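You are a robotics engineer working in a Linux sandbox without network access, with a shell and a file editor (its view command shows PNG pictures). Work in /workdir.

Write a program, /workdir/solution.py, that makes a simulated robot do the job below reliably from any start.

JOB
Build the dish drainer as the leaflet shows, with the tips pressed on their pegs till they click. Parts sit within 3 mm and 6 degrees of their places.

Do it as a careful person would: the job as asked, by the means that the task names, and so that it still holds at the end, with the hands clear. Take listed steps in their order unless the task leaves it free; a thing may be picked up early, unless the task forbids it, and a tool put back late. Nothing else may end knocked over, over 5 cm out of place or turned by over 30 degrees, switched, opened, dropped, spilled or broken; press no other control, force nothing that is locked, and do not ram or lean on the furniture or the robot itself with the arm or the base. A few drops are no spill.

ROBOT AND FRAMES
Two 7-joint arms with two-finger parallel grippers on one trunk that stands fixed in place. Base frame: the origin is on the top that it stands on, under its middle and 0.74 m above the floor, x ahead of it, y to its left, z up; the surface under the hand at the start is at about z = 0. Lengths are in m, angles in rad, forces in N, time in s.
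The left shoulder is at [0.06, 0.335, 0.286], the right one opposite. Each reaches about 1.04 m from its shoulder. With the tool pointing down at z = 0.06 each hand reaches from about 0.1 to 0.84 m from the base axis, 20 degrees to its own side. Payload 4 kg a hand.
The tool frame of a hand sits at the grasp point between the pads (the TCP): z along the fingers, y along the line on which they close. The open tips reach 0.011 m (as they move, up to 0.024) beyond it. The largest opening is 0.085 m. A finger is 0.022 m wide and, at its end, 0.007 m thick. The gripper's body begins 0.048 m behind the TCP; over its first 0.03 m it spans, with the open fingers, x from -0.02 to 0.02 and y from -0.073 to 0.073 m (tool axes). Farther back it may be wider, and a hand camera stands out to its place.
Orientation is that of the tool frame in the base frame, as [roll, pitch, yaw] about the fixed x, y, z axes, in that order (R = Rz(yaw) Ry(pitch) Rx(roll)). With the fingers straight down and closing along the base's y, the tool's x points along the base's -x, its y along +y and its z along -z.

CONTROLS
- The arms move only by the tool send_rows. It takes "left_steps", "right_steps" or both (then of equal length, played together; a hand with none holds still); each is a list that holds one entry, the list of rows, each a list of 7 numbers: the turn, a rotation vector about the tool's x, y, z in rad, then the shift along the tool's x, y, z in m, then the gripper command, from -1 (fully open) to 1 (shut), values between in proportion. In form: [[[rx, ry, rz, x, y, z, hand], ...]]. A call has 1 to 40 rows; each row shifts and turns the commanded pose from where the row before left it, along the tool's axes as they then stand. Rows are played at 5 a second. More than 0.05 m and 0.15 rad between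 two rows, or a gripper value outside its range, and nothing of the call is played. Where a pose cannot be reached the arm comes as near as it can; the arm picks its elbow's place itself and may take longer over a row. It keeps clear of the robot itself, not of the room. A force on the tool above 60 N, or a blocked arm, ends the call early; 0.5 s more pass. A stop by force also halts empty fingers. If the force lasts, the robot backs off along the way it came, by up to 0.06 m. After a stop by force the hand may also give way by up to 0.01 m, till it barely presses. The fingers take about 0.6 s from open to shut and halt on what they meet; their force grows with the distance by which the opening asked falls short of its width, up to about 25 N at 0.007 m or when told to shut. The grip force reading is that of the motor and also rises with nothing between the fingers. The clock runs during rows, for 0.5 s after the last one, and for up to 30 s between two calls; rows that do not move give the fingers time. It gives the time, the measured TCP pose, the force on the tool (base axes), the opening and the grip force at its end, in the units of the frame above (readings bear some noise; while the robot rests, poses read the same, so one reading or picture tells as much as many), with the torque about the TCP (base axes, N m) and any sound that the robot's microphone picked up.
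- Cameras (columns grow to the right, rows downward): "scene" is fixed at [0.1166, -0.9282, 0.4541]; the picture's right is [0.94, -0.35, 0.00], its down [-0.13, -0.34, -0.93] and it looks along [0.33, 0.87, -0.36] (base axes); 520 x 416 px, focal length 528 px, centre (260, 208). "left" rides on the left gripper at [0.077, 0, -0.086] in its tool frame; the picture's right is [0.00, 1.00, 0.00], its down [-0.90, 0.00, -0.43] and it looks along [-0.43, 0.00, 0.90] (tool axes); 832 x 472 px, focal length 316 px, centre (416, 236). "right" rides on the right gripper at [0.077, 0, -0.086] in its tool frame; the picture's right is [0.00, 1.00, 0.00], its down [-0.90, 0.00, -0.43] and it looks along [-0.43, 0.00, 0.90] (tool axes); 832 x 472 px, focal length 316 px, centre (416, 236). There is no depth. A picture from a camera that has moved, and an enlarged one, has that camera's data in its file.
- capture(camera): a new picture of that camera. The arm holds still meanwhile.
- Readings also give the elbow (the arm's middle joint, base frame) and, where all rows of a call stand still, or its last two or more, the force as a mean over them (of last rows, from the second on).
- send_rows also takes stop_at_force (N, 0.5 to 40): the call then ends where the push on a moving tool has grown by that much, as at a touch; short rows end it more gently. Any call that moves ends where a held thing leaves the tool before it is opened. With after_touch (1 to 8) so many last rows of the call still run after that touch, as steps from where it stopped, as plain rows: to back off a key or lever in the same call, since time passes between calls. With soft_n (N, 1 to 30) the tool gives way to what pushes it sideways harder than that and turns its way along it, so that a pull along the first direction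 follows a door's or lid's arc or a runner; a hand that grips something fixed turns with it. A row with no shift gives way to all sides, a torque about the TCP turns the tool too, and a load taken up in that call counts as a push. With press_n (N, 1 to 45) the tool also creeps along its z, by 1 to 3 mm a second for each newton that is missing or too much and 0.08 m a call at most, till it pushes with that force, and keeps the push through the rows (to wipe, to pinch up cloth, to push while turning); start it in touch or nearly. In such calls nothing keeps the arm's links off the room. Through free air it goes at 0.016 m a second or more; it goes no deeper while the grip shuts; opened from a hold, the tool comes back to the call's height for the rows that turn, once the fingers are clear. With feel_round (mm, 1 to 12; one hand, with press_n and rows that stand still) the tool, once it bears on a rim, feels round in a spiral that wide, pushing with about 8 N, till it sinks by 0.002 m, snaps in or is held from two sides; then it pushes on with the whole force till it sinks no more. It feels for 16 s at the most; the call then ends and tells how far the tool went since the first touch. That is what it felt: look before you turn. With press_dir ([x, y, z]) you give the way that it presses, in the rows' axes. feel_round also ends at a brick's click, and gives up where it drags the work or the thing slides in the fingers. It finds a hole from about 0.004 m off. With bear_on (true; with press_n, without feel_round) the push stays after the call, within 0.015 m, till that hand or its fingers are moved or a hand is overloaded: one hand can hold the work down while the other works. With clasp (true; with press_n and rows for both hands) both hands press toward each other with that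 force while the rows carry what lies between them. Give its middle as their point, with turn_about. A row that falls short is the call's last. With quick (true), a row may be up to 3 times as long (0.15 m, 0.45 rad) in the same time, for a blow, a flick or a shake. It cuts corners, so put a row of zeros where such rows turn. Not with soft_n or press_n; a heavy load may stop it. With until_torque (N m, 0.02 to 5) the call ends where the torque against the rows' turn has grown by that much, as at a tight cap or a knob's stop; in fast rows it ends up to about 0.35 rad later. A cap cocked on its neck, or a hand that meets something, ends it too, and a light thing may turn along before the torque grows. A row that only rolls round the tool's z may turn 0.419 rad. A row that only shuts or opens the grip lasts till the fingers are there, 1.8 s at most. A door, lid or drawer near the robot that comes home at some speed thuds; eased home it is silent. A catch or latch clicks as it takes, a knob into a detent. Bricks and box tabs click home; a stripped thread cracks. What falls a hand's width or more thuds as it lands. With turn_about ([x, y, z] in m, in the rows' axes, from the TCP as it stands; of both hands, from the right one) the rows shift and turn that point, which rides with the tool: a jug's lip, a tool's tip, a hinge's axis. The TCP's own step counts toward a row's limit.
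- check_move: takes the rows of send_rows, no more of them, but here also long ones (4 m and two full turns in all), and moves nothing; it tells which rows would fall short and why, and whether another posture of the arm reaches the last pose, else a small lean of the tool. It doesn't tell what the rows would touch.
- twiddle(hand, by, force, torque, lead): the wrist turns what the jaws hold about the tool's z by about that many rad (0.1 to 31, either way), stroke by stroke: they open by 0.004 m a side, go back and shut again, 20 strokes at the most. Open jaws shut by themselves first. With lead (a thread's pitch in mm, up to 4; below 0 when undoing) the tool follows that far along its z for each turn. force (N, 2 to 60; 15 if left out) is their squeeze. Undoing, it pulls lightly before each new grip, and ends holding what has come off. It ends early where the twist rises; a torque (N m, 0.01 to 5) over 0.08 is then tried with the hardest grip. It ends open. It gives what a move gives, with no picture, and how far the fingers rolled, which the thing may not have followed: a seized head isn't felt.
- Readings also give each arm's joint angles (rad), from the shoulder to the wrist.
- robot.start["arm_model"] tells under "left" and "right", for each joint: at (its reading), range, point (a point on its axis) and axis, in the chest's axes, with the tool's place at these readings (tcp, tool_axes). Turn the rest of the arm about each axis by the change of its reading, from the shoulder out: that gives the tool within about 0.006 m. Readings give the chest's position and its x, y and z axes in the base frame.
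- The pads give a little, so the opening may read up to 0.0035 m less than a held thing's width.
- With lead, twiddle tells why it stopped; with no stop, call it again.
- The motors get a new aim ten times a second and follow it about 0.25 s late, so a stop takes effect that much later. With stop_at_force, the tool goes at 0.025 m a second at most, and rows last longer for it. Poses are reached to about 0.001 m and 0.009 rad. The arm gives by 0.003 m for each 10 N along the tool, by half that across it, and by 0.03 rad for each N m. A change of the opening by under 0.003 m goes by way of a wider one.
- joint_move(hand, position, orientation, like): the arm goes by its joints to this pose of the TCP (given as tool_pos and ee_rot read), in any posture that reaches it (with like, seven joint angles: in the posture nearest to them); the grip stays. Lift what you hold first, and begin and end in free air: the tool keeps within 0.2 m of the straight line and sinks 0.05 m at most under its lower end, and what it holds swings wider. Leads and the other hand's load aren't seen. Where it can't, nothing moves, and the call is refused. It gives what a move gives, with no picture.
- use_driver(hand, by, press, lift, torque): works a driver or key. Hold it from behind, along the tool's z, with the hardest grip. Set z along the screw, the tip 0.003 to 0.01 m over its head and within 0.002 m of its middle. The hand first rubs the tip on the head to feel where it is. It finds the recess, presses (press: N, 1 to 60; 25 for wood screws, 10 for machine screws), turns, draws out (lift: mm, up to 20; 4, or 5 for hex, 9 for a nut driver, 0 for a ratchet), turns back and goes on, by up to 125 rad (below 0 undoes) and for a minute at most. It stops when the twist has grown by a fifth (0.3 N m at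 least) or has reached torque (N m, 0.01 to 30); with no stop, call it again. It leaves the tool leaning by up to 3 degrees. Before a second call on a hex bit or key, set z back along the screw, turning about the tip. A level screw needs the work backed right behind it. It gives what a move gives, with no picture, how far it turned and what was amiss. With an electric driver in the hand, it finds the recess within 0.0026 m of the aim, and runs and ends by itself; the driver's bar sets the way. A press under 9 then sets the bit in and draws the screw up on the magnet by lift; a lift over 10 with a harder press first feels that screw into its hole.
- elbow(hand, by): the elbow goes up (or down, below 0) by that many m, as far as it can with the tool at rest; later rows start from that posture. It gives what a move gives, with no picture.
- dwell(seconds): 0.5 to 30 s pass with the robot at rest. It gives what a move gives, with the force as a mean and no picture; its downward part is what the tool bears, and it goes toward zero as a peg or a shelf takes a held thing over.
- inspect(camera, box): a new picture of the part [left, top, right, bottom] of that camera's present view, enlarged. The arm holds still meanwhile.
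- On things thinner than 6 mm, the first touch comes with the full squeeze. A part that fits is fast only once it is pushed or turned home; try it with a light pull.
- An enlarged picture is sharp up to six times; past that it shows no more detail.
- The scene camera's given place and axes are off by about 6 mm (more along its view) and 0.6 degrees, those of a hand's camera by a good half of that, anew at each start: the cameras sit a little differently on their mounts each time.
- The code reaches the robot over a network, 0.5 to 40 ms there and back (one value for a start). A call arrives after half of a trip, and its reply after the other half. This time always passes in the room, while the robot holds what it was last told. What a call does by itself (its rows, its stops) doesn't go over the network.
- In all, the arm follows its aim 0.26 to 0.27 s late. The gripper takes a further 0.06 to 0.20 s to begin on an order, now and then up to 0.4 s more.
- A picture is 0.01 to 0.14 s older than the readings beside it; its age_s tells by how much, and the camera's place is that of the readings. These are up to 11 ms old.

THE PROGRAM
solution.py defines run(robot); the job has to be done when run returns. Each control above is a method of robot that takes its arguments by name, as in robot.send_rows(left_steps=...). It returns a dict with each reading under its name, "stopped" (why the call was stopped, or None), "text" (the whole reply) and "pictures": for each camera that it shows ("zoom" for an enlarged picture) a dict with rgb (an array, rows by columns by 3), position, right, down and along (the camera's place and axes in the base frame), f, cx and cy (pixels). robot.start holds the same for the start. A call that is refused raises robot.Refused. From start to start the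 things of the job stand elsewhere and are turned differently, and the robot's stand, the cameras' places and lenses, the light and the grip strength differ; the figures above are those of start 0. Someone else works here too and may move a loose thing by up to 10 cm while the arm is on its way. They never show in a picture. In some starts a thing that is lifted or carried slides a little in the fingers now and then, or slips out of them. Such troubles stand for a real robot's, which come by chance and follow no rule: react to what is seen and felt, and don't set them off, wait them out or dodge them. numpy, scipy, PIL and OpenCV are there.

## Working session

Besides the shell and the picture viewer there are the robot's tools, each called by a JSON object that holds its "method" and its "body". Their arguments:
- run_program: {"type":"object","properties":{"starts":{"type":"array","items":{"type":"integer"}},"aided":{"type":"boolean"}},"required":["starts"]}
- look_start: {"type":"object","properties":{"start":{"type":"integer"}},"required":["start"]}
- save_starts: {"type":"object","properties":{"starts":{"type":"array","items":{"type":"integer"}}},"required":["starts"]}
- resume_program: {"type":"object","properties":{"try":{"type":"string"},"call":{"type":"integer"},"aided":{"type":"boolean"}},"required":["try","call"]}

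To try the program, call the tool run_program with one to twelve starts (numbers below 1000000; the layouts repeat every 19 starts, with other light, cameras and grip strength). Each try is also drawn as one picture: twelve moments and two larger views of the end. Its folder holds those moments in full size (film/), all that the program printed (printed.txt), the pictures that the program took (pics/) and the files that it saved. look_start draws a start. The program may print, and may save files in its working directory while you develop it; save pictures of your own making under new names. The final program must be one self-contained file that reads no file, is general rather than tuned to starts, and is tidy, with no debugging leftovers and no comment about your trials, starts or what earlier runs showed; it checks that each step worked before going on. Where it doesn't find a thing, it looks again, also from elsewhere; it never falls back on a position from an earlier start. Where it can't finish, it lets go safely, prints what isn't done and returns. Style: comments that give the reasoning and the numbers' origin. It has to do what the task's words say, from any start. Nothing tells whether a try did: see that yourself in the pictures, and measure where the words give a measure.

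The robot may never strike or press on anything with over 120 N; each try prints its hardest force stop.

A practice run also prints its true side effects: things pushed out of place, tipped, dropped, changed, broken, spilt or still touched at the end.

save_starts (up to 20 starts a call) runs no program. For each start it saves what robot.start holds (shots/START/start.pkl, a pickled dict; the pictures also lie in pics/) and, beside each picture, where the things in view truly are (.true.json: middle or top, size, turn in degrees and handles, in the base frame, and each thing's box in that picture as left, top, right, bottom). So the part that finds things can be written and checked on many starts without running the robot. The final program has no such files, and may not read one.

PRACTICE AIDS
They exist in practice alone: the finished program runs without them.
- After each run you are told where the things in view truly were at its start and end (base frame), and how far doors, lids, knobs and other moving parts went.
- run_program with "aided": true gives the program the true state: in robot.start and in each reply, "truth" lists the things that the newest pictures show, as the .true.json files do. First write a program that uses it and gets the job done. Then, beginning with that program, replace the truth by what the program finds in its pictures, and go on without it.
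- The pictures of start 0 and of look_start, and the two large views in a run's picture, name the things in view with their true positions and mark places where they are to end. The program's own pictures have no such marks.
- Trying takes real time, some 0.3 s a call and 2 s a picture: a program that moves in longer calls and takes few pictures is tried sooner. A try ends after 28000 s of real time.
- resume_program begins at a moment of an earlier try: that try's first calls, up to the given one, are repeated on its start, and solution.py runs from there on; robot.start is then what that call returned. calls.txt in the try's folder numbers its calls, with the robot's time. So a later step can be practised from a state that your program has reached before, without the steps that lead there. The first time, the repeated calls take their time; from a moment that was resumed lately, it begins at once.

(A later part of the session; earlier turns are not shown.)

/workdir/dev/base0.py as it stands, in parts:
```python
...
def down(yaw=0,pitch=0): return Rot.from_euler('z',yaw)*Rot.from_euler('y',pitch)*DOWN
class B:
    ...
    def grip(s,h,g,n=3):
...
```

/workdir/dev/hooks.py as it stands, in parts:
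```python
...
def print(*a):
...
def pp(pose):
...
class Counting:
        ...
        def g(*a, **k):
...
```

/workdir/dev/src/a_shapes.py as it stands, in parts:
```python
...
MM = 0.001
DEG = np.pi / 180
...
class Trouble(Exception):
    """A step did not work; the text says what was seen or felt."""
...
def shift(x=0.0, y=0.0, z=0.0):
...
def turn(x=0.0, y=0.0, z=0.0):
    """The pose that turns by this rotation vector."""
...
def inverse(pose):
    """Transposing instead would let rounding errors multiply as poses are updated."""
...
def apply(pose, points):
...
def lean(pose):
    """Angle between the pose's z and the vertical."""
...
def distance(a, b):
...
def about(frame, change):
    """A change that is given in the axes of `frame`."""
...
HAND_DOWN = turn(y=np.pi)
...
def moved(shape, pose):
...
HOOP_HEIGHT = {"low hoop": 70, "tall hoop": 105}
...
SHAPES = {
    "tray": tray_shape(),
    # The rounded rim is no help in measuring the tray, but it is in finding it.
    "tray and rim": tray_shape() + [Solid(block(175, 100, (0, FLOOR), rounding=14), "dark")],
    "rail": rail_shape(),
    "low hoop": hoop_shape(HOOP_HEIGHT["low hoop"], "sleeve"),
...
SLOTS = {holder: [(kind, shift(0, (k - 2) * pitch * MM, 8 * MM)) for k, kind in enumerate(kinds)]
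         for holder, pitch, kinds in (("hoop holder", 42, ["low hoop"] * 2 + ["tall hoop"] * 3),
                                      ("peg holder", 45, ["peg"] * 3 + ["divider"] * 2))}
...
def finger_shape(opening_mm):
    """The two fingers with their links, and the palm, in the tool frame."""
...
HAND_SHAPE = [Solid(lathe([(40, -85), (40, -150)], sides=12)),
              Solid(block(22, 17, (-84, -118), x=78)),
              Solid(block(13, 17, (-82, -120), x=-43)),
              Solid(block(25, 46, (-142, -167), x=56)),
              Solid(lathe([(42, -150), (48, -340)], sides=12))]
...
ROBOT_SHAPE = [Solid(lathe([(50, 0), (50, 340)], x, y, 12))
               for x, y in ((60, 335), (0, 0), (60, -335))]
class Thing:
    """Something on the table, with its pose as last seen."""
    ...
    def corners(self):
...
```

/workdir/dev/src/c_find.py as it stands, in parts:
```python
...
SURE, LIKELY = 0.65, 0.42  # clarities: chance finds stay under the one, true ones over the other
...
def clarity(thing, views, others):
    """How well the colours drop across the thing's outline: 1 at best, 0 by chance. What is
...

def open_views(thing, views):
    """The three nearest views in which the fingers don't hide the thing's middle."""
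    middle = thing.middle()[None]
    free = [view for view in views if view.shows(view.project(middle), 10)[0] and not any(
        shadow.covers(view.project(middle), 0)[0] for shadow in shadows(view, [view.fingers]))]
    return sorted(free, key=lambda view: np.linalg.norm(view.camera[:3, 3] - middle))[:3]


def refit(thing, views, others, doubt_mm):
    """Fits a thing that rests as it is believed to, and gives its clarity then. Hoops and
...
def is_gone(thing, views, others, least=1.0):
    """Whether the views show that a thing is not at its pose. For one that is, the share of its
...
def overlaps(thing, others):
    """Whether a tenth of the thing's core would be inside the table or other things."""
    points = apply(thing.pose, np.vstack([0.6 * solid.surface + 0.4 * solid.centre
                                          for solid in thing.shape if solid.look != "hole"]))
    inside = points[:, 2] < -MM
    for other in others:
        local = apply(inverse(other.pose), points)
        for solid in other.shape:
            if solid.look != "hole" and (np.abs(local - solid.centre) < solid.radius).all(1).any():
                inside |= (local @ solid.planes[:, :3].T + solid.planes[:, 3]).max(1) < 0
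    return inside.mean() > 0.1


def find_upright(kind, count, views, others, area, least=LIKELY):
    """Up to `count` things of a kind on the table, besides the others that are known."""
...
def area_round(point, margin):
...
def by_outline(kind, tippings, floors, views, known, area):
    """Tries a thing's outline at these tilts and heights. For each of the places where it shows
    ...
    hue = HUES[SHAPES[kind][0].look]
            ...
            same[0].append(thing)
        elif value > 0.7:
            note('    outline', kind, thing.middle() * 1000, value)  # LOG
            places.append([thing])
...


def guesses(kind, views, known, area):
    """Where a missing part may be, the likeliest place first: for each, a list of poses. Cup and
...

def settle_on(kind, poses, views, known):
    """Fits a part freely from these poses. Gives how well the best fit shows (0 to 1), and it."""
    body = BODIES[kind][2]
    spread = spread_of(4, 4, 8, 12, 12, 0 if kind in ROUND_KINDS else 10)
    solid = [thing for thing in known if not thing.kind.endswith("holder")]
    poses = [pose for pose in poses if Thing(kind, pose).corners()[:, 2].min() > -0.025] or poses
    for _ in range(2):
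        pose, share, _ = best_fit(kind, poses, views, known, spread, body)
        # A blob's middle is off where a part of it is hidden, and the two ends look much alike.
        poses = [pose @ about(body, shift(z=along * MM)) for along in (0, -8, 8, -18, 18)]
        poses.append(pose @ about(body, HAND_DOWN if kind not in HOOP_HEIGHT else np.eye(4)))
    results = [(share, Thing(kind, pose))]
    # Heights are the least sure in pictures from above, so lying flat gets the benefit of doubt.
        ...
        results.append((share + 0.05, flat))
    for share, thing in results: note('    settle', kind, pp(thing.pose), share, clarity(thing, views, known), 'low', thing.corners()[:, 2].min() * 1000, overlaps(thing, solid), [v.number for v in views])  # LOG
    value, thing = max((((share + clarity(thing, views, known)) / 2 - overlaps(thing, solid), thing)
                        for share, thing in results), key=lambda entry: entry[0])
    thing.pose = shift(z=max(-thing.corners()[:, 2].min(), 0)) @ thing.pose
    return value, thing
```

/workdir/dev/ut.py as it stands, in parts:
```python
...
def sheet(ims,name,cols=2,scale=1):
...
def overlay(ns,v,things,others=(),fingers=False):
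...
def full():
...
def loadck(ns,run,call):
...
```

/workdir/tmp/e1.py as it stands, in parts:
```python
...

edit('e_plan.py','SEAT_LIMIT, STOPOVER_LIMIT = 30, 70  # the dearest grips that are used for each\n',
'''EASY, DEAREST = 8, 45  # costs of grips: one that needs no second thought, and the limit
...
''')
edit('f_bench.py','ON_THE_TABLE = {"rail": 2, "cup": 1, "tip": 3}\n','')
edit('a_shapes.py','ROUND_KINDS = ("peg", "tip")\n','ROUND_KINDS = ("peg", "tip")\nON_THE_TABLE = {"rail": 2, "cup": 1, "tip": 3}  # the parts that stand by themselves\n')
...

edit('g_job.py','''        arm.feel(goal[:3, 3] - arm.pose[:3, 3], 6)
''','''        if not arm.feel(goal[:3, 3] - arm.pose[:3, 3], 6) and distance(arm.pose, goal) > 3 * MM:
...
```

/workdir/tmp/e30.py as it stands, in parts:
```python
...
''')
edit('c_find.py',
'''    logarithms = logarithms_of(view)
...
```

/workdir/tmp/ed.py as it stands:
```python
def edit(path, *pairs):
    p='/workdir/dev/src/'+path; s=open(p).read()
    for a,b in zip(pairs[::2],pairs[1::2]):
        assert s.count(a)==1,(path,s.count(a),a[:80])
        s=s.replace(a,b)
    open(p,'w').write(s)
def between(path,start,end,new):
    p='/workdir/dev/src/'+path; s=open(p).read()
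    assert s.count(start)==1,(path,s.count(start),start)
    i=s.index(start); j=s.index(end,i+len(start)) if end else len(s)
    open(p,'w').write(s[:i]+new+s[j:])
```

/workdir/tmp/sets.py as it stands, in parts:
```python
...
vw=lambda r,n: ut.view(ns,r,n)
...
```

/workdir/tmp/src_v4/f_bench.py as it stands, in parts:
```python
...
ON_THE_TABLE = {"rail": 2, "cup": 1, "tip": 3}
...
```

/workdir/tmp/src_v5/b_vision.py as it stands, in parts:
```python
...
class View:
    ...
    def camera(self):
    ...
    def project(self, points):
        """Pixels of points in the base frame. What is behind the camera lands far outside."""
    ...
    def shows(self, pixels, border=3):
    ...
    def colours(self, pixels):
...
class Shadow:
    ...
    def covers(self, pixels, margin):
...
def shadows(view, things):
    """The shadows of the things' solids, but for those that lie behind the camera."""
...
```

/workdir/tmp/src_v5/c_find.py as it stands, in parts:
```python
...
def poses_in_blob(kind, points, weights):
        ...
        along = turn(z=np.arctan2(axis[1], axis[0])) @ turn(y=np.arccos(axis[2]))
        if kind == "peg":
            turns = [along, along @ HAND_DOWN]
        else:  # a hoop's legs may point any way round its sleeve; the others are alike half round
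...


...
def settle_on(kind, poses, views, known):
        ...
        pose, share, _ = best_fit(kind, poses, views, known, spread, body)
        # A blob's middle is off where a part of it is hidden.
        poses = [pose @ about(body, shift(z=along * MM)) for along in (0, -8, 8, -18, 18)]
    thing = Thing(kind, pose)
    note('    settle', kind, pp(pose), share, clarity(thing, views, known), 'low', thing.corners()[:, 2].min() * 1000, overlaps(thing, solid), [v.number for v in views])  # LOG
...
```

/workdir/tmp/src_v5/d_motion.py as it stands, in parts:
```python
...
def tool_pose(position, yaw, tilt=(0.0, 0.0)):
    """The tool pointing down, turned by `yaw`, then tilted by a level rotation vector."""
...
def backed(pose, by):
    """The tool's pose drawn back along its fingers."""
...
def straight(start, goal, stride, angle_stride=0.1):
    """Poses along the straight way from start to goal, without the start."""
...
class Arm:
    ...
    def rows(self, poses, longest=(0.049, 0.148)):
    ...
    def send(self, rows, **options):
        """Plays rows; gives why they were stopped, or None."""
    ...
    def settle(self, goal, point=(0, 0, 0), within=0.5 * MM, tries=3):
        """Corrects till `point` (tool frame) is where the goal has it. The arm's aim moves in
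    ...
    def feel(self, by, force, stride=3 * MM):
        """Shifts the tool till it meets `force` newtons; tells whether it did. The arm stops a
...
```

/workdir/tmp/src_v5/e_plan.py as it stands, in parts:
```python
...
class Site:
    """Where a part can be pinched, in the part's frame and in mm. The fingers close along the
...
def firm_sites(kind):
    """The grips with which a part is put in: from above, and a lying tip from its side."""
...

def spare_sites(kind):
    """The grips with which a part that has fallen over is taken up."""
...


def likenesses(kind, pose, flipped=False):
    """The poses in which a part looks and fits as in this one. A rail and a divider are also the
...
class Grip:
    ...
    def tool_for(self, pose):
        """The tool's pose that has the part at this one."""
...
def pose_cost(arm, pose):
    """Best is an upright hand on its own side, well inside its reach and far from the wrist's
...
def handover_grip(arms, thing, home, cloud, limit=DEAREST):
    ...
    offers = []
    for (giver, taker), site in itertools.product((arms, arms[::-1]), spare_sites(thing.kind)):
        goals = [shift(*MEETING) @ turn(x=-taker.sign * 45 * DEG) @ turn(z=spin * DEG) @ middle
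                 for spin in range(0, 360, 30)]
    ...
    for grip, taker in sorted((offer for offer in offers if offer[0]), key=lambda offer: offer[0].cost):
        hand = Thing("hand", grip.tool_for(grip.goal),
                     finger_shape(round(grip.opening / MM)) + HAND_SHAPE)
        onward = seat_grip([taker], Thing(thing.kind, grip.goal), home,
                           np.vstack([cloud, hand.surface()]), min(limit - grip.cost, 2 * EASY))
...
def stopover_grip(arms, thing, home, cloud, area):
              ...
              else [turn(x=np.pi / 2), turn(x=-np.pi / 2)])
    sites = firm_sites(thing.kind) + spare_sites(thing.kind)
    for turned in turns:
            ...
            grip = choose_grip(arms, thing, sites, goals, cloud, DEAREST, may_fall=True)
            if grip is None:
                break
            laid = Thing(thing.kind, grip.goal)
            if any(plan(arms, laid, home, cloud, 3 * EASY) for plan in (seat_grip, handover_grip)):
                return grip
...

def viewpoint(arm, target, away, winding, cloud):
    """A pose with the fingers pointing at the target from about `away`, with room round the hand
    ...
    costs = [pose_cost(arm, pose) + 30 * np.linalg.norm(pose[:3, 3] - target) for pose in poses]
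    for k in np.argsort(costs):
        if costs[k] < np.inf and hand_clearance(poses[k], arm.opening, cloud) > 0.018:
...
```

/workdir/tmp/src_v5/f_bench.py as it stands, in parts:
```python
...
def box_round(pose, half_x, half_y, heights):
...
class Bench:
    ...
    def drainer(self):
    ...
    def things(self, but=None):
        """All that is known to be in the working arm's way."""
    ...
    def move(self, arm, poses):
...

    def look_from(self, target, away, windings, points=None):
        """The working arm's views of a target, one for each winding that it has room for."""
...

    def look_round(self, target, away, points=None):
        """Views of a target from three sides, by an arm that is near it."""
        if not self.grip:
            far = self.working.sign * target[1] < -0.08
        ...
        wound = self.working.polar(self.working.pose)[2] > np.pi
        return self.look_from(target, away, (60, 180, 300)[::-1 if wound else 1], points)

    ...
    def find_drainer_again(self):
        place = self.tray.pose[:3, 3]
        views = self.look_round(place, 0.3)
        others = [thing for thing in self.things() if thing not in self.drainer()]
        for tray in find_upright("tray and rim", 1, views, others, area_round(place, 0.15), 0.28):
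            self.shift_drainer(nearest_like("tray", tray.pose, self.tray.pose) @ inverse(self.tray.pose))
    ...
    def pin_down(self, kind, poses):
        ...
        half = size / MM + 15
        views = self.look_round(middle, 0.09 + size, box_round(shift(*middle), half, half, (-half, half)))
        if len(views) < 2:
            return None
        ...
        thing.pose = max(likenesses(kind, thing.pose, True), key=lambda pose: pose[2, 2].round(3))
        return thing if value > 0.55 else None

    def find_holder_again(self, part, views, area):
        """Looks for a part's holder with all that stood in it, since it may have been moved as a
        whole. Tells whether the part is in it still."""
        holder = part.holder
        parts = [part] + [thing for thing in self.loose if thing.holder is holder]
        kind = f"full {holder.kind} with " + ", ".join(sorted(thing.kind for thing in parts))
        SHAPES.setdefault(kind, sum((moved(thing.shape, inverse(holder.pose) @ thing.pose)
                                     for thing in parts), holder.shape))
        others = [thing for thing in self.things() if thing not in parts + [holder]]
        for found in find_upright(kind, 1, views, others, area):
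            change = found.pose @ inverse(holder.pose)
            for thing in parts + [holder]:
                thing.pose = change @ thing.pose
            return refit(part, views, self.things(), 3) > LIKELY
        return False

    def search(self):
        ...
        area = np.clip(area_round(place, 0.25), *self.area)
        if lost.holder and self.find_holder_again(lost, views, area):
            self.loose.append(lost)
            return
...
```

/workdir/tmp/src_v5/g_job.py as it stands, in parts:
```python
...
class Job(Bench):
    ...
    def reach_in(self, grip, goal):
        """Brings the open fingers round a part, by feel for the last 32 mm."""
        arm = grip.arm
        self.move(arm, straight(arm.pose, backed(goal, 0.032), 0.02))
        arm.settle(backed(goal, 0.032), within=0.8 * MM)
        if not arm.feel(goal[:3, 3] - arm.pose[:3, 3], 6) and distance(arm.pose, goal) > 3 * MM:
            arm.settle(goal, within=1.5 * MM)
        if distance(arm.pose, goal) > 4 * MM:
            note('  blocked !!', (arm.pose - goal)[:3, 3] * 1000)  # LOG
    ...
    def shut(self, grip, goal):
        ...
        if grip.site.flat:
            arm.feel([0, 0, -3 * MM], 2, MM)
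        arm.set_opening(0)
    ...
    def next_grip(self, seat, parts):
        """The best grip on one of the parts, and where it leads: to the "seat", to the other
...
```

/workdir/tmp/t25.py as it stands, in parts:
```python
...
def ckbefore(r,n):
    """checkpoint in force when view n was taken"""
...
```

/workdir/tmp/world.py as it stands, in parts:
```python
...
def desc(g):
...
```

```bash
cd /workdir/tmp; cat > e31.py <<'P'
from ed import *
edit('c_find.py',
'''    """Whether a tenth of the thing's core would be inside the table or other things."""
''','''    """Whether a tenth of the thing's core would be well inside the table, or in other things."""
''',
'inside = points[:, 2] < -MM','inside = points[:, 2] < -4 * MM',
'''        elif value > 0.7:
''','''        elif value > 1 and not overlaps(thing, known):
''',
'''        # A blob's middle is off where a part of it is hidden, and the two ends look much alike.
        poses = [pose @ about(body, shift(z=along * MM)) for along in (0, -8, 8, -18, 18)]
        poses.append(pose @ about(body, HAND_DOWN if kind not in HOOP_HEIGHT else np.eye(4)))
''','''        # A blob's middle is off where a part of it is hidden.
        poses = [pose @ about(body, shift(z=along * MM)) for along in (0, -8, 8, -18, 18)]
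''',
'''    solid = [thing for thing in known if not thing.kind.endswith("holder")]
''','',
'''overlaps(thing, solid), [v.number''','''overlaps(thing, known), [v.number''',
'''/ 2 - overlaps(thing, solid), thing)''','''/ 2 - overlaps(thing, known), thing)''',
'''    thing.pose = shift(z=max(-thing.corners()[:, 2].min(), 0)) @ thing.pose
''','''    thing.pose = shift(z=max(-thing.corners()[:, 2].min(), 0)) @ thing.pose
    if kind == "cup" and is_reversed(thing, views):
        thing.pose = thing.pose @ about(body, HAND_DOWN)
''',
'''def settle_on(kind, poses, views, known):
''','''def is_reversed(cup, views):
    """A cup's outline is the same upside down. But its floor is evenly lit (the logarithm of its
    brightness spreads by under 0.2), while in its mouth that spreads by about 1."""
    vote = 0.0
    for view, (height, outward) in itertools.product(views, ((79.5, 1), (0, -1))):
        end = apply(cup.pose, np.mgrid[-60:61:4, -20:21:4, height:height + 1].reshape(3, -1).T * MM)
        ray = view.camera[:3, 3] - end.mean(0)
        facing = outward * ray @ cup.pose[:3, 2] / np.linalg.norm(ray)
        pixels = view.project(end)
        seen = view.shows(pixels) & ~behind_fingers(view, pixels)
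        if facing > 0.1 and seen.mean() > 0.6:
            levels = np.log(view.colours(pixels[None, seen]).mean(-1) + 15)
            vote += outward * facing * (np.ptp(np.percentile(levels, [10, 90])) - 0.35)
    return vote < 0


def settle_on(kind, poses, views, known):
''',
'''def open_views(thing, views):
    """The three nearest views in which the fingers don't hide the thing's middle."""
    middle = thing.middle()[None]
    free = [view for view in views if view.shows(view.project(middle), 10)[0] and not any(
        shadow.covers(view.project(middle), 0)[0] for shadow in shadows(view, [view.fingers]))]
''','''def behind_fingers(view, pixels):
    return np.any([shadow.covers(pixels, 0) for shadow in shadows(view, [view.fingers])], 0)


def open_views(thing, views):
    """The three nearest views in which the fingers don't hide the thing's middle."""
    middle = thing.middle()[None]
    free = [view for view in views if view.shows(view.project(middle), 10)[0]
            and not behind_fingers(view, view.project(middle))[0]]
''')
between('e_plan.py','def spare_sites(kind):','    if kind == "peg":\n        return [Site((0, 0, up), y, x','''def spare_sites(thing):
    """The grips with which a part that has fallen over is taken up."""
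    x, y, z = np.eye(3)
    kind = thing.kind
    if kind == "rail":
        return [Site((along, 3, 11), z, y, 22, 7, abs(along) / 40) for along in (45, -45, 80, -80)]
    if kind in HOOP_HEIGHT:
        # Wire and sleeve are round, so the fingers can close level however the hoop is tipped.
        top, up = HOOP_HEIGHT[kind], thing.pose[2, :3] + 1e-6
        places = [((s * 50, 0, top - below), z, 6, abs(below - 35) / 20)
                  for s in (-1, 1) for below in (26, 35, 44, 55)]
        places += [((along, 0, top), x, 12, 2 + abs(along) / 20) for along in (0, -20, 20)]
        sites = []
        for (point, axis, width, cost), roll, way in itertools.product(places, (0, -35, 35), (1, -1)):
            closing = apply(turn(*axis * roll * DEG), np.cross(axis, up))
            closing /= np.linalg.norm(closing)
            sites.append(Site(point, way * closing, np.cross(closing, axis), width, width / 4,
                              cost + abs(roll) / 35, True))
        return sites
''')
edit('e_plan.py',
'spare_sites(thing.kind)):\n        goals','spare_sites(thing)):\n        goals',
'firm_sites(thing.kind) + spare_sites(thing.kind)','firm_sites(thing.kind) + spare_sites(thing)',
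'''        hand = Thing("hand", grip.tool_for(grip.goal),
                     finger_shape(round(grip.opening / MM)) + HAND_SHAPE)
''','''        fingers = [finger_shape(round(width / MM)) for width in (grip.site.width, grip.opening)]
        hand = Thing("hand", grip.tool_for(grip.goal), sum(fingers, HAND_SHAPE))
''')
between('e_plan.py','def viewpoint(','    for k in np.argsort(costs):','''def viewpoint(arm, target, away, winding, cloud, aside):
    """A pose with the fingers pointing at the target from about `away`, or so far `aside` of it
    toward the camera, with room round the hand and about this winding; slanted or further off
    where that is needed."""
    x, y, _ = target - arm.shoulder
    yaw = np.arctan2(y, x) + arm.sign * winding * DEG
    tilts = [(0, 0)] + [slant * DEG * np.array([np.cos(way), np.sin(way)])
                        for slant in (15, 30) for way in np.arange(8) * np.pi / 4]
    options = list(itertools.product(tilts, (0, 0.05, 0.1), {aside, 0}))
    poses = [tool_pose(target, yaw, tilt) @ shift(out, 0, -away - more) for tilt, more, out in options]
    costs = [pose_cost(arm, pose) + 30 * (more + aside - out)
             for pose, (_, more, out) in zip(poses, options)]
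''')
edit('f_bench.py',
'def look_from(self, target, away, windings, points=None):','def look_from(self, target, away, windings, points=None, aside=0.0):',
'viewpoint(arm, target, away, winding, cloud)','viewpoint(arm, target, away, winding, cloud, aside)',
'''    def look_round(self, target, away, points=None):
        """Views of a target from three sides, by an arm that is near it."""
''','''    def look_round(self, target, away, points=None, aside=0.0):
        """Views of a target from three sides, by an arm that is near it. Views from further
        `aside` tell heights better."""
''',
'[::-1 if wound else 1], points)','[::-1 if wound else 1], points, aside)',
'''        views = self.look_round(middle, 0.09 + size, box_round(shift(*middle), half, half, (-half, half)))
''','''        box = box_round(shift(*middle), half, half, (-half, half))
        views = self.look_round(middle, 0.08 + size, box, 0.06)
''',
'''        views = self.look_round(place, 0.3)
        area = np.clip(area_round(place, 0.25), *self.area)
''','''        views = self.look_round(place, 0.3, aside=0.07)
        area = np.clip(area_round(place, 0.25), *self.area)
        self.follow_neighbours(lost, views)
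''',
'''    def find_holder_again(self, part, views, area):
        """Looks for a part's holder with all that stood in it, since it may have been moved as a
        whole. Tells whether the part is in it still."""
        holder = part.holder
        parts = [part] + [thing for thing in self.loose if thing.holder is holder]
        kind = f"full {holder.kind} with " + ", ".join(sorted(thing.kind for thing in parts))
        SHAPES.setdefault(kind, sum((moved(thing.shape, inverse(holder.pose) @ thing.pose)
                                     for thing in parts), holder.shape))
        others = [thing for thing in self.things() if thing not in parts + [holder]]
        for found in find_upright(kind, 1, views, others, area):
            change = found.pose @ inverse(holder.pose)
            for thing in parts + [holder]:
                thing.pose = change @ thing.pose
            return refit(part, views, self.things(), 3) > LIKELY
        return False
''','''    def find_again(self, group, views, least):
        """Follows a thing that someone may have moved, by 0.1 m at most, with those that stand in
        it. Tells whether it was found."""
        first = group[0]
        kind = first.kind
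        if len(group) > 1:
            kind = f"full {kind} with " + ", ".join(sorted(thing.kind for thing in group[1:]))
            SHAPES.setdefault(kind, sum((moved(thing.shape, inverse(first.pose) @ thing.pose)
                                         for thing in group), []))
        others = [thing for thing in self.things() if thing not in group]
        for found in find_upright(kind, 1, views, others, area_round(first.middle(), 0.14), least):
            change = found.pose @ inverse(first.pose)
            for thing in group:
                thing.pose = change @ thing.pose
            return True
        return False

    def with_its_parts(self, thing):
        return [thing] + [part for part in self.loose if part.holder is thing]

    def follow_neighbours(self, lost, views):
        """What went wrong with a part may be due to something near it having been moved."""
        for thing in self.fixtures + self.loose:
            stands = thing.kind in (*SLOTS, *ON_THE_TABLE) and lean(thing.pose) < 2 * DEG
            near = open_views(thing, views) if stands and distance(thing.pose, lost.pose) < 0.3 else []
            if near and thing is not lost.holder and is_gone(thing, near, self.things()):
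                self.find_again(self.with_its_parts(thing), views, SURE)
''',
'''        if lost.holder and self.find_holder_again(lost, views, area):
''','''        if lost.holder and self.find_again(self.with_its_parts(lost.holder) + [lost], views, LIKELY) \\
                and refit(lost, views, self.things(), 3) > LIKELY:
''')
edit('g_job.py',
'''        """Brings the open fingers round a part, by feel for the last 32 mm."""
        arm = grip.arm
        self.move(arm, straight(arm.pose, backed(goal, 0.032), 0.02))
        arm.settle(backed(goal, 0.032), within=0.8 * MM)
        if not arm.feel(goal[:3, 3] - arm.pose[:3, 3], 6) and distance(arm.pose, goal) > 3 * MM:
            arm.settle(goal, within=1.5 * MM)
''','''        """Brings the open fingers round a part by feel, truing their aim 32 mm before it."""
        arm, before = grip.arm, backed(goal, 0.032)
        if not arm.send(arm.rows(straight(arm.pose, before, 5 * MM, 0.05)), stop_at_force=8):
            arm.settle(before, within=0.8 * MM)
            if not arm.feel(goal[:3, 3] - arm.pose[:3, 3], 6) and distance(arm.pose, goal) > 3 * MM:
                arm.settle(goal, within=1.5 * MM)
''',
'arm.feel([0, 0, -3 * MM], 2, MM)','arm.feel([0, 0, -6 * MM], 2, MM)',
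'''        if grip is None:
            raise Trouble("the other hand can't take it over")
''','''        if grip is None:
            given.arm.failed.append(given.arm.pose)
            raise Trouble("the other hand can't take it over")
''')
P
python e31.py; python t27.py 0 1 2 3 4 5 > o1.txt & python t27.py 6 7 8 9 10 > o2.txt; wait; cat o1.txt o2.txt | tr -s ' ' | grep -v settle| cut -c1-150
```

```text
020_start129 (43, 44, 45) low hoop
 outline sleeve of low hoop [420.82 266.06 9.4 ] 1.91
 outline sleeve of low hoop [472.51 239.98 22.33] 1.07
 outline sleeve of low hoop [414.77 239. 47.34] 1.01
 -> 0.85 [451. 278.6 26.6] [ 478.2 289.8 43.3 -117.5 -9.5 118.9] 7 2
020_start132 (27, 28, 29) low hoop
 outline sleeve of low hoop [458.77 -62.22 36.4 ] 1.9
 outline sleeve of low hoop [508.18 -28.43 17.31] 1.02
 -> 0.9 [454.2 -31.7 25.8] [450.8 2.8 11.7 69.8 0.9 6.8] 7 3
020_start134 (43, 44, 45) low hoop
 outline sleeve of low hoop [287.62 157.08 11.21] 1.83
 -> 0.76 [313.3 183.3 20.1] [ 336.5 203.9 30. -105.6 9.4 129.6] 7 2
020_start129 (138, 139, 140) tall hoop
 outline sleeve of tall hoop [405.46 136.62 32.46] 1.85
 outline sleeve of tall hoop [408.32 122.07 130.77] 1.28
 outline sleeve of tall hoop [407.98 121.02 93.53] 1.14
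 outline sleeve of tall hoop [413.61 83.34 81.26] 1.04
 outline sleeve of tall hoop [425.33 79.66 18.83] 1.02
 -> 0.89 [436.1 182. 32.4] [462.3 224.9 32.5 -90.1 -0.5 147.6] 9 3
020_start132 (124, 125, 126) tall hoop
 outline sleeve of tall hoop [223.13 22.46 3.48] 1.7
 outline sleeve of tall hoop [426.02 48.33 94.29] 1.4
 outline sleeve of tall hoop [299.89 181.95 127.51] 1.13
 outline sleeve of tall hoop [407.87 33.74 122.73] 1.1
 -> 0.79 [196.7 -24.9 6.1] [172.9 -69.4 2.9 88.3 -0. 150.8] 7 1
020_start132 (127, 128, 129) tall hoop
 outline sleeve of tall hoop [222.82 22.1 5.08] 1.67
 outline sleeve of tall hoop [ 396.32 -175.95 132.82] 1.56
 outline sleeve of tall hoop [301.72 161.44 111.67] 1.17
 outline sleeve of tall hoop [431.62 47.48 93.76] 1.14
 -> 0.79 [196.8 -25.1 6.2] [173.1 -69.7 2.9 88.2 -0. 150.9] 7 2
020_start132 (149, 150, 151) tall hoop
 outline sleeve of tall hoop [373.79 235. 18.66] 1.75
 outline sleeve of tall hoop [223.57 22.21 6.05] 1.5
 outline sleeve of tall hoop [257.94 49.31 54.66] 1.14
 outline sleeve of tall hoop [298.22 73.48 103.49] 1.08
 -> 0.84 [423.7 239.7 19. ] [478.5 243.3 18.2 88.9 17.7 -86. ] 7 2
020_start130 (74, 75, 76) cup
 outline cup [428.89 -75.82 46.82] 1.89
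 -> 0.94 [428.9 -75.5 46.5] [428.8 -50.7 15.5 38.7 0.3 -0. ] 10 2
020_start130 (77, 78, 79) cup
 outline cup [428.76 -75.81 47.05] 1.88
 outline cup [544.02 54.59 37.95] 1.11
 -> 0.93 [428.8 -75.5 46.7] [428.7 -50.1 16.1 39.8 0.2 -0. ] 9 3
020_start133 (104, 105, 106) cup
 outline cup [ 415.93 -168.55 42.04] 1.87
 outline cup [586.17 95.53 55.52] 1.57
 outline cup [589.15 130.51 63.43] 1.19
 -> 0.78 [ 415.8 -168. 41.4] [ 409.5 -129.3 47.7 99.1 -1.8 9. ] 9 3
020_start133 (107, 108, 109) cup
 outline cup [ 416.06 -168.93 40.15] 1.9
 outline cup [ 586.28 -135.93 60.88] 1.68
 outline cup [582.06 -65.21 81.04] 1.19
 outline cup [530.69 -80.2 89.18] 1.15
 outline cup [563.54 -31.18 57.36] 1.09
 -> 0.95 [ 416.1 -168.9 40.2] [ 409.8 -130.2 46.4 99.1 -1.5 9. ] 9 2
```

```bash
cd /workdir/tmp; python - <<'P'
from t25 import *
ims=[]
for r,ns_ in (('020_start133',(107,108,109)),('020_start133',(104,105,106))):
    j=loadck(ns,r,ckbefore(r,ns_[0])); known=j.drainer()+j.loose+j.fixtures
    vs=[vw(r,n) for n in ns_]
    G=guesses('cup',vs,known,np.clip(area_round(j.astray.middle(),.25),*j.area))
    th=Thing('cup',G[1][0]); print(pp(th.pose),clarity(th,vs,known),[pp(t.pose) for t in known if t.kind=='leaflet'],len(open_views(th,vs)))
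    for v,n in zip(vs,ns_): v.number=n
    print(settle_on('cup',G[1],vs,known)[0])
    for v in vs: ims.append(overlay(ns,v,[th],known))
sheet(ims,'b',3,.75)
P
```

```text
    outline cup [ 416.06 -168.93   40.15] 1.9
    outline cup [ 586.28 -135.93   60.88] 1.68
    outline cup [582.06 -65.21  81.04] 1.19
    outline cup [530.69 -80.2   89.18] 1.15
    outline cup [563.54 -31.18  57.36] 1.09
[ 551.6232 -136.128    41.4188   60.6919   -0.2833   90.4826] 0.3940149094105366 [array([578.4264,  -2.1852,  -0.0111,   0.    ,  -0.    ,  -0.8991])] 1
    settle cup [ 560.75 -136.05   25.15   60.69   -0.09   90.38] 0.84 0.61 low 3.25 True [107, 108, 109]
-0.27472247392860005
    outline cup [ 415.93 -168.55   42.04] 1.87
    outline cup [586.17  95.53  55.52] 1.57
    outline cup [589.15 130.51  63.43] 1.19
[552.1435  95.3424  34.9777  58.8806  -0.137   90.3994] 0.4092953089506639 [array([578.4264,  -2.1852,  -0.0111,   0.    ,  -0.    ,  -0.8991])] 1
    settle cup [552.1   94.91  35.05  58.85  -2.35  91.74] 0.6 0.41 low 11.25 False [104, 105, 106]
0.5056101421104285
```

View /workdir/tmp/b.png

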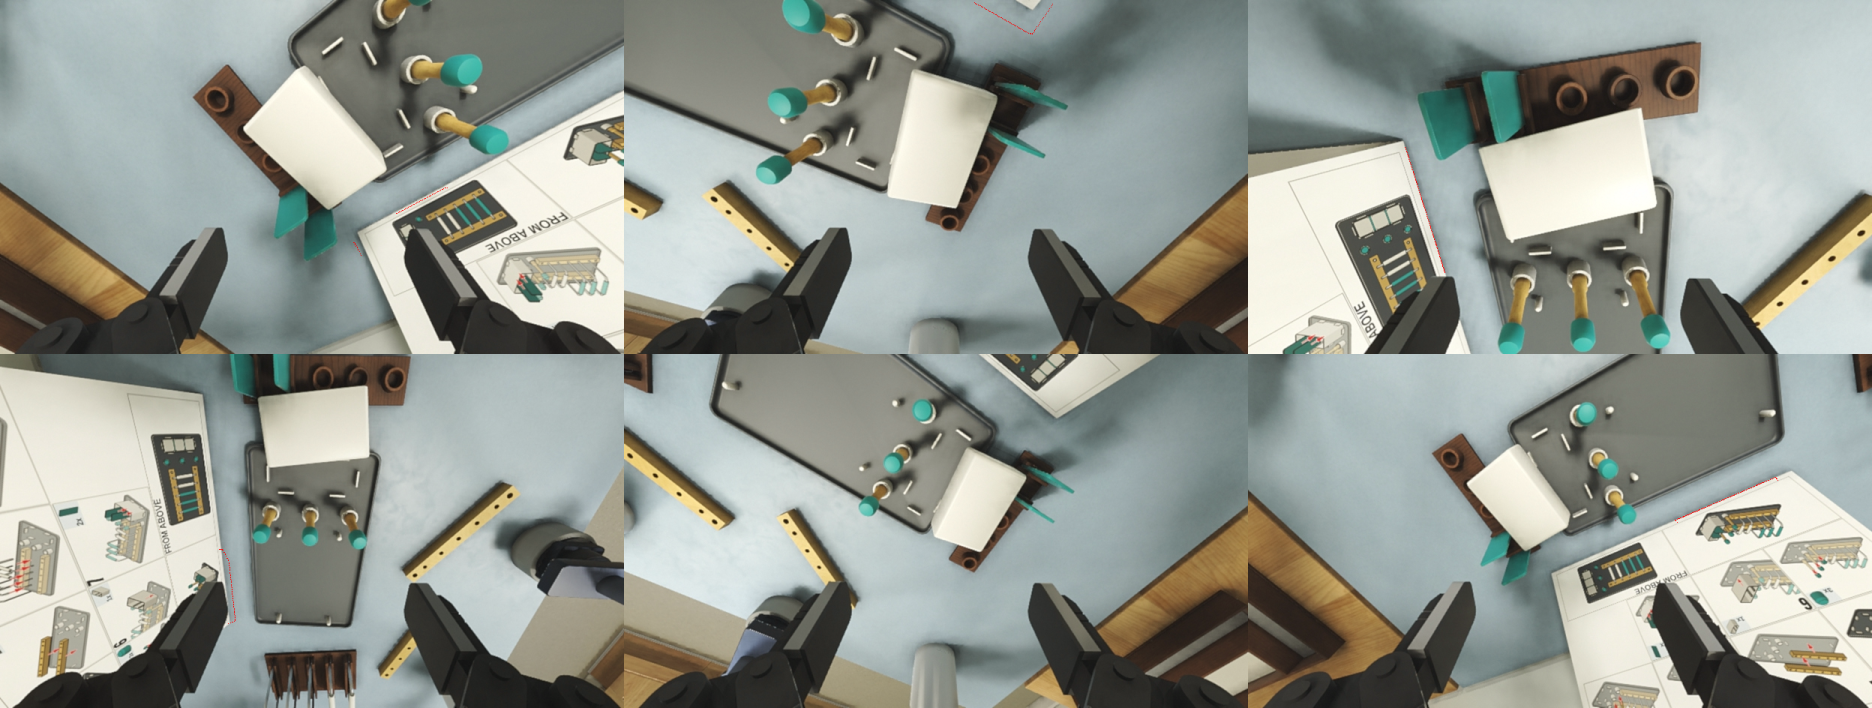

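```bash
cd /workdir/tmp; python - <<'P'
from ed import *
edit('f_bench.py','return thing if value > 0.55 else None','return thing if value > 0.62 else None  # true finds reach 0.75, false ones 0.5')
P
cat world.py | head -30; cat > t29.py <<'P'
from t25 import *
from world import desc
def P(a): 
    p=shift(*np.array(a[:3])*MM); p[:3,:3]=Rotation.from_euler('xyz',a[3:],degrees=True).as_matrix(); return p
C=[('020_start129',43,'low hoop',[478.2,289.8,43.3,-117.5,-9.5,118.9]),('020_start132',27,'low hoop',[450.8,2.8,11.7,69.8,0.9,6.8]),('020_start134',43,'low hoop',[336.5,203.9,30.,-105.6,9.4,129.6]),
('020_start129',138,'tall hoop',[462.3,224.9,32.5,-90.1,-0.5,147.6]),('020_start132',124,'tall hoop',[172.9,-69.4,2.9,88.3,-0.,150.8]),('020_start132',149,'tall hoop',[478.5,243.3,18.2,88.9,17.7,-86.]),
('020_start130',74,'cup',[428.8,-50.7,15.5,38.7,0.3,-0.]),('020_start133',107,'cup',[409.8,-130.2,46.4,99.1,-1.5,9.]),('020_start131',60,'peg',[374.2,-246.98,15.29,-0.12,-84.35,-126.53])]
for i in map(int,sys.argv[1:]):
    r,n,kind,a=C[i]; j=loadck(ns,r,ckbefore(r,n)); j.is_out=lambda arm: False
    j.loose=[t for t in j.loose if lean(t.pose)<.2]
    th=Thing(kind,P(a)); j.loose.append(th); seat=[s for s in j.seats if s.kind==kind and not s.part][0]
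    t0=time.time(); out=[]
    for k in range(3):
        try: g,d=j.next_grip(seat,[th])
        except Trouble: out.append('NONE'); break
        out.append(d+' '+desc(g))
        if d!='table': break
        th.pose=g.goal
    print(r,n,kind,round(time.time()-t0),'s',*out,sep='|',flush=True)
P
python t29.py 0 1 2 3 > o1.txt & python t29.py 4 5 6 7 8 > o2.txt; wait; cat o1.txt o2.txt
```

```text
from sets import *
import os
class Fake:
    Refused=Exception
    def __init__(s,n): s.start=pickle.load(open(f'/workdir/shots/{n%19}/start.pkl','rb'))
def world(run):
    s=int(run[-3:]); job=Job(Fake(s)); f=f'/workdir/tmp/world{s}.pkl'
    if not os.path.exists(f):
        vs=survey(run)
        tray=find_upright('tray and rim',1,vs,job.things(),job.area,.28)[0]; job.tray=Thing('tray',tray.pose); x,y,_=tray.pose[:3,3]
        job.area=(np.array([0.03, y - 0.6]), np.array([WALL_X, y + 0.52])); job.fixtures.append(Thing('neighbour',shift(x,y)))
        job.fixtures+=find_upright('leaflet',1,vs,job.things(),job.area,.2); print(job.take_stock(vs))
        pickle.dump((job.tray.pose,job.area,[(t.kind,t.pose) for t in job.fixtures[1:]],[(t.kind,t.pose) for t in job.loose]),open(f,'wb'))
        job=Job(Fake(s))
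    tp,job.area,fx,lo=pickle.load(open(f,'rb')); job.tray=Thing('tray',tp); job.fixtures+=[Thing(*a) for a in fx]; job.loose=[Thing(*a) for a in lo]
    return job
def desc(g):
    if not g: return None
    a=g.tool_for(g.start); b=g.tool_for(g.goal)
    return '%s c%.1f site%s op%d sh%d sl %d/%d'%(g.arm.side[0],g.cost,(g.site.frame[:3,3]*1000).round().astype(int).tolist(),g.opening*1000,g.short*1000,180-lean(a)/DEG,180-lean(b)/DEG)
if __name__=='__main__':
    for r in sys.argv[1:]:
        job=world([x for x in RUNS if x.endswith(r)][0]); out=[]; t0=time.time()
        for seat in job.seats:
            g,d=job.next_grip(seat,[t for t in job.loose if t.kind==seat.kind])
            if g.cost>3 or not d: out.append((seat.name,desc(g),d))
            job.loose.remove(g.thing); g.thing.pose=g.goal; seat.part=g.thing
        print(r,round(time.time()-t0),out)
020_start129|43|low hoop|12|s|hand r c13.7 site[-50, 0, 35] op18 sh0 sl 27/45
020_start132|27|low hoop|11|s|hand r c9.2 site[50, 0, 35] op18 sh0 sl 5/30
020_start134|43|low hoop|12|s|hand r c12.9 site[50, 0, 26] op18 sh0 sl 15/45
020_start129|138|tall hoop|9|s|hand r c12.3 site[50, 0, 50] op18 sh0 sl 0/45
020_start132|124|tall hoop|9|s|hand r c11.9 site[-50, 0, 70] op18 sh0 sl 13/30
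020_start132|149|tall hoop|12|s|hand r c12.8 site[50, 0, 70] op18 sh0 sl 1/47
020_start130|74|cup|0|s|seat r c4.0 site[0, 24, 68] op15 sh0 sl 38/0
020_start133|107|cup|2|s|NONE
020_start131|60|peg|20|s|table r c9.1 site[0, 0, 85] op24 sh0 sl 16/0|hand r c10.4 site[0, 0, 52] op24 sh0 sl 0/44
```

```bash
cd /workdir/tmp; cat > e32.py <<'P'
from ed import *
between('e_plan.py','def spare_sites(thing):','def likenesses(','''def spare_sites(thing):
    """The grips with which a part that has fallen over is taken up, with the hand either way round."""
    x, y, z = np.eye(3)
    if thing.kind == "rail":
        sites = [((along, 3, 11), z, y, 22, 7, abs(along) / 40) for along in (45, -45, 80, -80)]
    elif thing.kind == "peg":
        sites = [((0, 0, up), y, x, width, width / 3, abs(up - 52) / 30, True)
                 for up, width in ((52, 12), (22, 16), (65, 12), (85, 12))]
    elif thing.kind == "tip":
        sites = [((0, 0, 7), y, -z, 21, 8, 0), ((0, 0, 10), z, x, 20, 7.5, 1)]
    elif thing.kind == "divider":
        sites = [((0, 0, up), x, y, 42, 0.4, abs(up - 40) / 20, True) for up in (40, 18, 58, 75)]
    elif thing.kind == "cup":
        sites = [((63.5, 0, 70), x, z, 3, 9, 0), ((50, 0, 30), y, x, 50, 12, 0)]
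        sites += [((along, 0, 14), y, -z, 50, 12, 0) for along in (0, 35)]
        sites += [((along, 12, 40), z, y, 79.5, 4, 1) for along in (0, -35, 35)]
    else:
        # Wire and sleeve are round, so the fingers can close level however the hoop is tipped.
        top, up = HOOP_HEIGHT[thing.kind], thing.pose[2, :3] + 1e-6
        places = [((s * 50, 0, top - below), z, 6, abs(below - 35) / 20)
                  for s in (-1, 1) for below in (26, 35, 44, 55)]
        places += [((along, 0, top), x, 12, 2 + abs(along) / 20) for along in (0, -20, 20)]
        sites = []
        for (point, axis, width, cost), roll in itertools.product(places, (0, -35, 35)):
            closing = apply(turn(*axis * roll * DEG), np.cross(axis, up))
            closing /= np.linalg.norm(closing)
            sites.append((point, closing, np.cross(closing, axis), width, width / 4,
                          cost + abs(roll) / 35, True))
    return [Site(point, way * closing, *rest) for point, closing, *rest in sites for way in (1, -1)]


''')
P
python e32.py; python t29.py 7 8; (python t13.py 101 103 105 > o1.txt & python t13.py 107 110 112 > o2.txt; wait; cat o1.txt o2.txt | cut -c1-200)
```

```text
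020_start133|107|cup|2|s|hand l c14.3 site[-35, 12, 40] op85 sh0 sl 9/45
020_start131|60|peg|17|s|hand l c16.6 site[0, 0, 52] op19 sh0 sl 25/60
101|rail 2|(90, 0)||[220 181]|4|s|hand r c12.7 site[45, 3, 11] op34 sh0 sl 0/45
101|hoop 4|(90, 0)||[256 215]|9|s|hand r c11.7 site[-50, 0, 15] op18 sh0 sl 2/45
101|hoop 3|(90, 0)|tray|[407 133]|7|s|hand r c14.1 site[50, 0, 61] op13 sh0 sl 1/45
101|hoop 5|(90, 0)|tray|[361  81]|5|s|hand r c15.4 site[50, 0, 15] op18 sh0 sl 17/60
101|tip 3|(0, 90)||[ 239 -154]|2|s|seat l c10.3 site[0, 0, 9] op33 sh0 sl 45/45
101|cup|(90, 0)||[ 554 -299]|4|s|hand r c17.2 site[-35, 12, 40] op85 sh0 sl 15/46
101|divider 1|(90, 0)||[ 428 -213]|3|s|NONE
101|divider 2|(90, 0)||[ 420 -312]|12|s|hand l c20.0 site[0, 0, 75] op54 sh0 sl 15/30
103|rail 1|(90, 0)||[180  99]|4|s|hand r c11.7 site[45, 3, 11] op34 sh0 sl 0/45
103|rail 2|(90, 0)||[224  29]|4|s|hand r c10.7 site[-45, 3, 11] op34 sh0 sl 0/45
103|hoop 4|(90, 0)||[243 218]|5|s|hand l c14.9 site[-50, 0, 44] op18 sh0 sl 2/45
103|hoop 3|(90, 0)||[512 259]|4|s|hand l c10.9 site[50, 0, 50] op18 sh0 sl 1/45
103|hoop 2|(90, 0)|tray|[323 133]|8|s|hand r c10.1 site[-50, 0, 70] op18 sh0 sl 1/45
103|hoop 1|(90, 0)||[384 205]|7|s|hand r c10.6 site[-50, 0, 70] op18 sh0 sl 1/45
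103|hoop 5|(90, 0)|tray|[371  14]|16|s|NONE
103|peg 2|(0, -90)||[ 379 -315]|6|s|hand r c9.0 site[0, 0, 52] op24 sh0 sl 0/45
103|tip 2|(180, 0)||[ 309 -378]|44|s|hand l c33.4 site[0, 0, 7] op33 sh0 sl 59/75
103|tip 3|(0, 90)||[ 185 -184]|21|s|table l c5.3 site[0, 0, 10] op32 sh0 sl 0/15|seat l c9.7 site[0, 0, 9] op33 sh0 sl 45/45
103|divider 1|(90, 0)||[ 528 -300]|114|s|NONE
105|hoop 4|(90, 0)||[229 135]|6|s|hand l c9.4 site[-50, 0, 35] op18 sh0 sl 2/45
105|hoop 2|(90, 0)||[431 158]|4|s|hand r c12.9 site[-50, 0, 70] op18 sh0 sl 13/30
105|hoop 1|(90, 0)||[384 199]|8|s|NONE
105|hoop 5|(90, 0)||[244 157]|6|s|hand l c9.1 site[50, 0, 35] op18 sh0 sl 2/45
105|peg 3|(0, -90)||[ 281 -233]|4|s|hand l c9.2 site[0, 0, 52] op24 sh0 sl 0/45
105|tip 1|(180, 0)|tray|[ 385 -198]|38|s|NONE
105|tip 2|(0, 90)||[ 497 -372]|28|s|table r c3.9 site[0, 0, 10] op32 sh0 sl 0/0|seat l c9.8 site[0, 0, 9] op33 sh0 sl 45/45
105|tip 3|(180, 0)||[ 374 -335]|16|s|table l c19.7 site[0, 0, 7] op33 sh11 sl 45/45|seat l c16.0 site[0, 0, 9] op33 sh0 sl 15/75
105|divider 2|(90, 0)||[ 382 -379]|28|s|table r c3.7 site[0, 0, 40] op54 sh0 sl 0/0|hand l c9.3 site[0, 0, 40] op54 sh0 sl 0/45
107|rail 2|(90, 0)||[277  22]|7|s|hand r c10.6 site[-45, 3, 11] op34 sh0 sl 0/45
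107|hoop 4|(90, 0)||[343 371]|20|s|table l c4.3 site[-50, 0, 35] op18 sh0 sl 2/0|hand r c9.5 site[-50, 0, 26] op18 sh0 sl 0/45
107|hoop 3|(90, 0)||[444 241]|8|s|hand r c15.7 site[-50, 0, 79] op18 sh0 sl 13/30
107|hoop 1|(90, 0)||[545 208]|4|s|hand l c17.3 site[50, 0, 50] op18 sh0 sl 1/45
107|peg 1|(0, -90)|tray|[ 412 -102]|5|s|hand l c5.6 site[0, 0, 52] op24 sh0 sl 0/45
107|peg 2|(0, -90)||[ 372 -166]|4|s|NONE
107|peg 3|(0, -90)||[ 301 -238]|7|s|hand l c13.1 site[0, 0, 22] op28 sh0 sl 0/45
107|tip 2|(0, 90)||[279 -13]|14|s|table l c2.7 site[0, 0, 10] op32 sh0 sl 0/15|seat r c10.8 site[0, 0, 9] op33 sh0 sl 30/60
107|divider 1|(90, 0)||[ 567 -273]|33|s|table r c3.7 site[0, 0, 40] op54 sh0 sl 0/0|hand l c9.6 site[0, 0, 40] op54 sh0 sl 0/45
107|divider 2|(90, 0)||[ 409 -301]|11|s|hand l c19.0 site[0, 0, 75] op54 sh0 sl 14/30
110|rail 2|(90, 0)||[205 290]|8|s|hand l c13.1 site[80, 3, 11] op34 sh0 sl 30/45
110|hoop 1|(90, 0)||[410 268]|8|s|hand r c13.7 site[-50, 0, 79] op18 sh0 sl 13/30
110|hoop 5|(90, 0)||[269 421]|4|s|hand l c14.1 site[50, 0, 15] op18 sh0 sl 2/45
110|peg 1|(0, -90)||[540 -29]|15|s|hand l c12.5 site[0, 0, 52] op19 sh0 sl 15/60
110|peg 2|(0, -90)||[ 363 -274]|20|s|hand l c14.3 site[0, 0, 22] op28 sh0 sl 0/45
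110|peg 3|(0, -90)||[ 254 -152]|6|s|hand l c6.4 site[0, 0, 52] op24 sh0 sl 0/45
110|tip 1|(0, 90)||[ 365 -318]|1|s|seat r c9.2 site[0, 0, 9] op33 sh0 sl 45/44
110|tip 2|(0, 90)||[ 379 -162]|20|s|NONE
110|cup|(0, 90)||[ 499 -309]|7|s|hand l c14.9 site[50, 0, 30] op62 sh0 sl 45/0
110|divider 1|(90, 0)||[ 502 -172]|3|s|hand l c13.4 site[0, 0, 18] op54 sh0 sl 15/30
110|divider 2|(90, 0)||[ 441 -314]|14|s|hand l c22.3 site[0, 0, 40] op54 sh0 sl 30/15
112|rail 1|(90, 0)||[175  75]|5|s|hand r c10.6 site[45, 3, 11] op34 sh0 sl 0/45
112|hoop 4|(90, 0)||[328 205]|7|s|hand l c11.2 site[-50, 0, 15] op18 sh0 sl 2/45
112|hoop 3|(90, 0)|tray|[409  64]|14|s|NONE
112|peg 1|(0, -90)|tray|[ 406 -128]|13|s|hand r c15.0 site[0, 0, 65] op24 sh0 sl 0/45
112|tip 3|(180, 0)||[ 357 -358]|42|s|table l c20.0 site[0, 0, 7] op33 sh11 sl 45/45|seat l c17.4 site[0, 0, 9] op33 sh0 sl 15/75
112|divider 2|(90, 0)||[ 376 -336]|12|s|hand l c21.0 site[0, 0, 75] op54 sh0 sl 15/30
```

```bash
cd /workdir/tmp; cat > t30.py <<'P'
from sets import *
def topview(things,th,half=.13,size=330,extra=()):
    im=np.full((size,size,3),235,np.uint8); c=th.middle()[:2]; k=size/2/half
    sol=[(apply(t.pose,s.points),s,t) for t in things+[th]+list(extra) for s in t.shape if s.look!='hole']
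    for P,s,t in sorted(sol,key=lambda e:e[0][:,2].max()):
        q=np.c_[size/2-(P[:,1]-c[1])*k,size/2-(P[:,0]-c[0])*k].astype(np.int32); z=P[:,2].max()
        col=(255,0,0) if t is th else (int(200-min(z,.12)*1500),int(220-min(z,.12)*1200),255)
        if t in extra: cv2.polylines(im,[cv2.convexHull(q)],True,(0,160,0)); continue
        cv2.fillConvexPoly(im,cv2.convexHull(q),col); cv2.polylines(im,[cv2.convexHull(q)],True,(60,60,60))
    return im
def case(name):
    seat,things,pose=pickle.load(open(f'/workdir/tmp/case_{name}.pkl','rb'))
    kind={'hoop 4':'low hoop','hoop 5':'low hoop'}.get(seat,{'hoop':'tall hoop'}.get(seat.split()[0],seat.split()[0]))
    return seat,[Thing(k,p,ROBOT_SHAPE if k=='robot' else None) for k,p in things],Thing(kind,pose)
if __name__=='__main__':
    ims=[]
    for name in sys.argv[1:]:
        seat,things,th=case(name); im=topview(things,th); cv2.putText(im,name,(3,14),0,.5,(0,0,0)); ims.append(im)
    sheet(ims,'b',5)
P
python t30.py 101_divider1 103_hoop5 103_divider1 105_hoop1 105_tip1 107_peg2 110_tip2 112_hoop3 103_tip2 112_tip3
```

```text
(no output)
```

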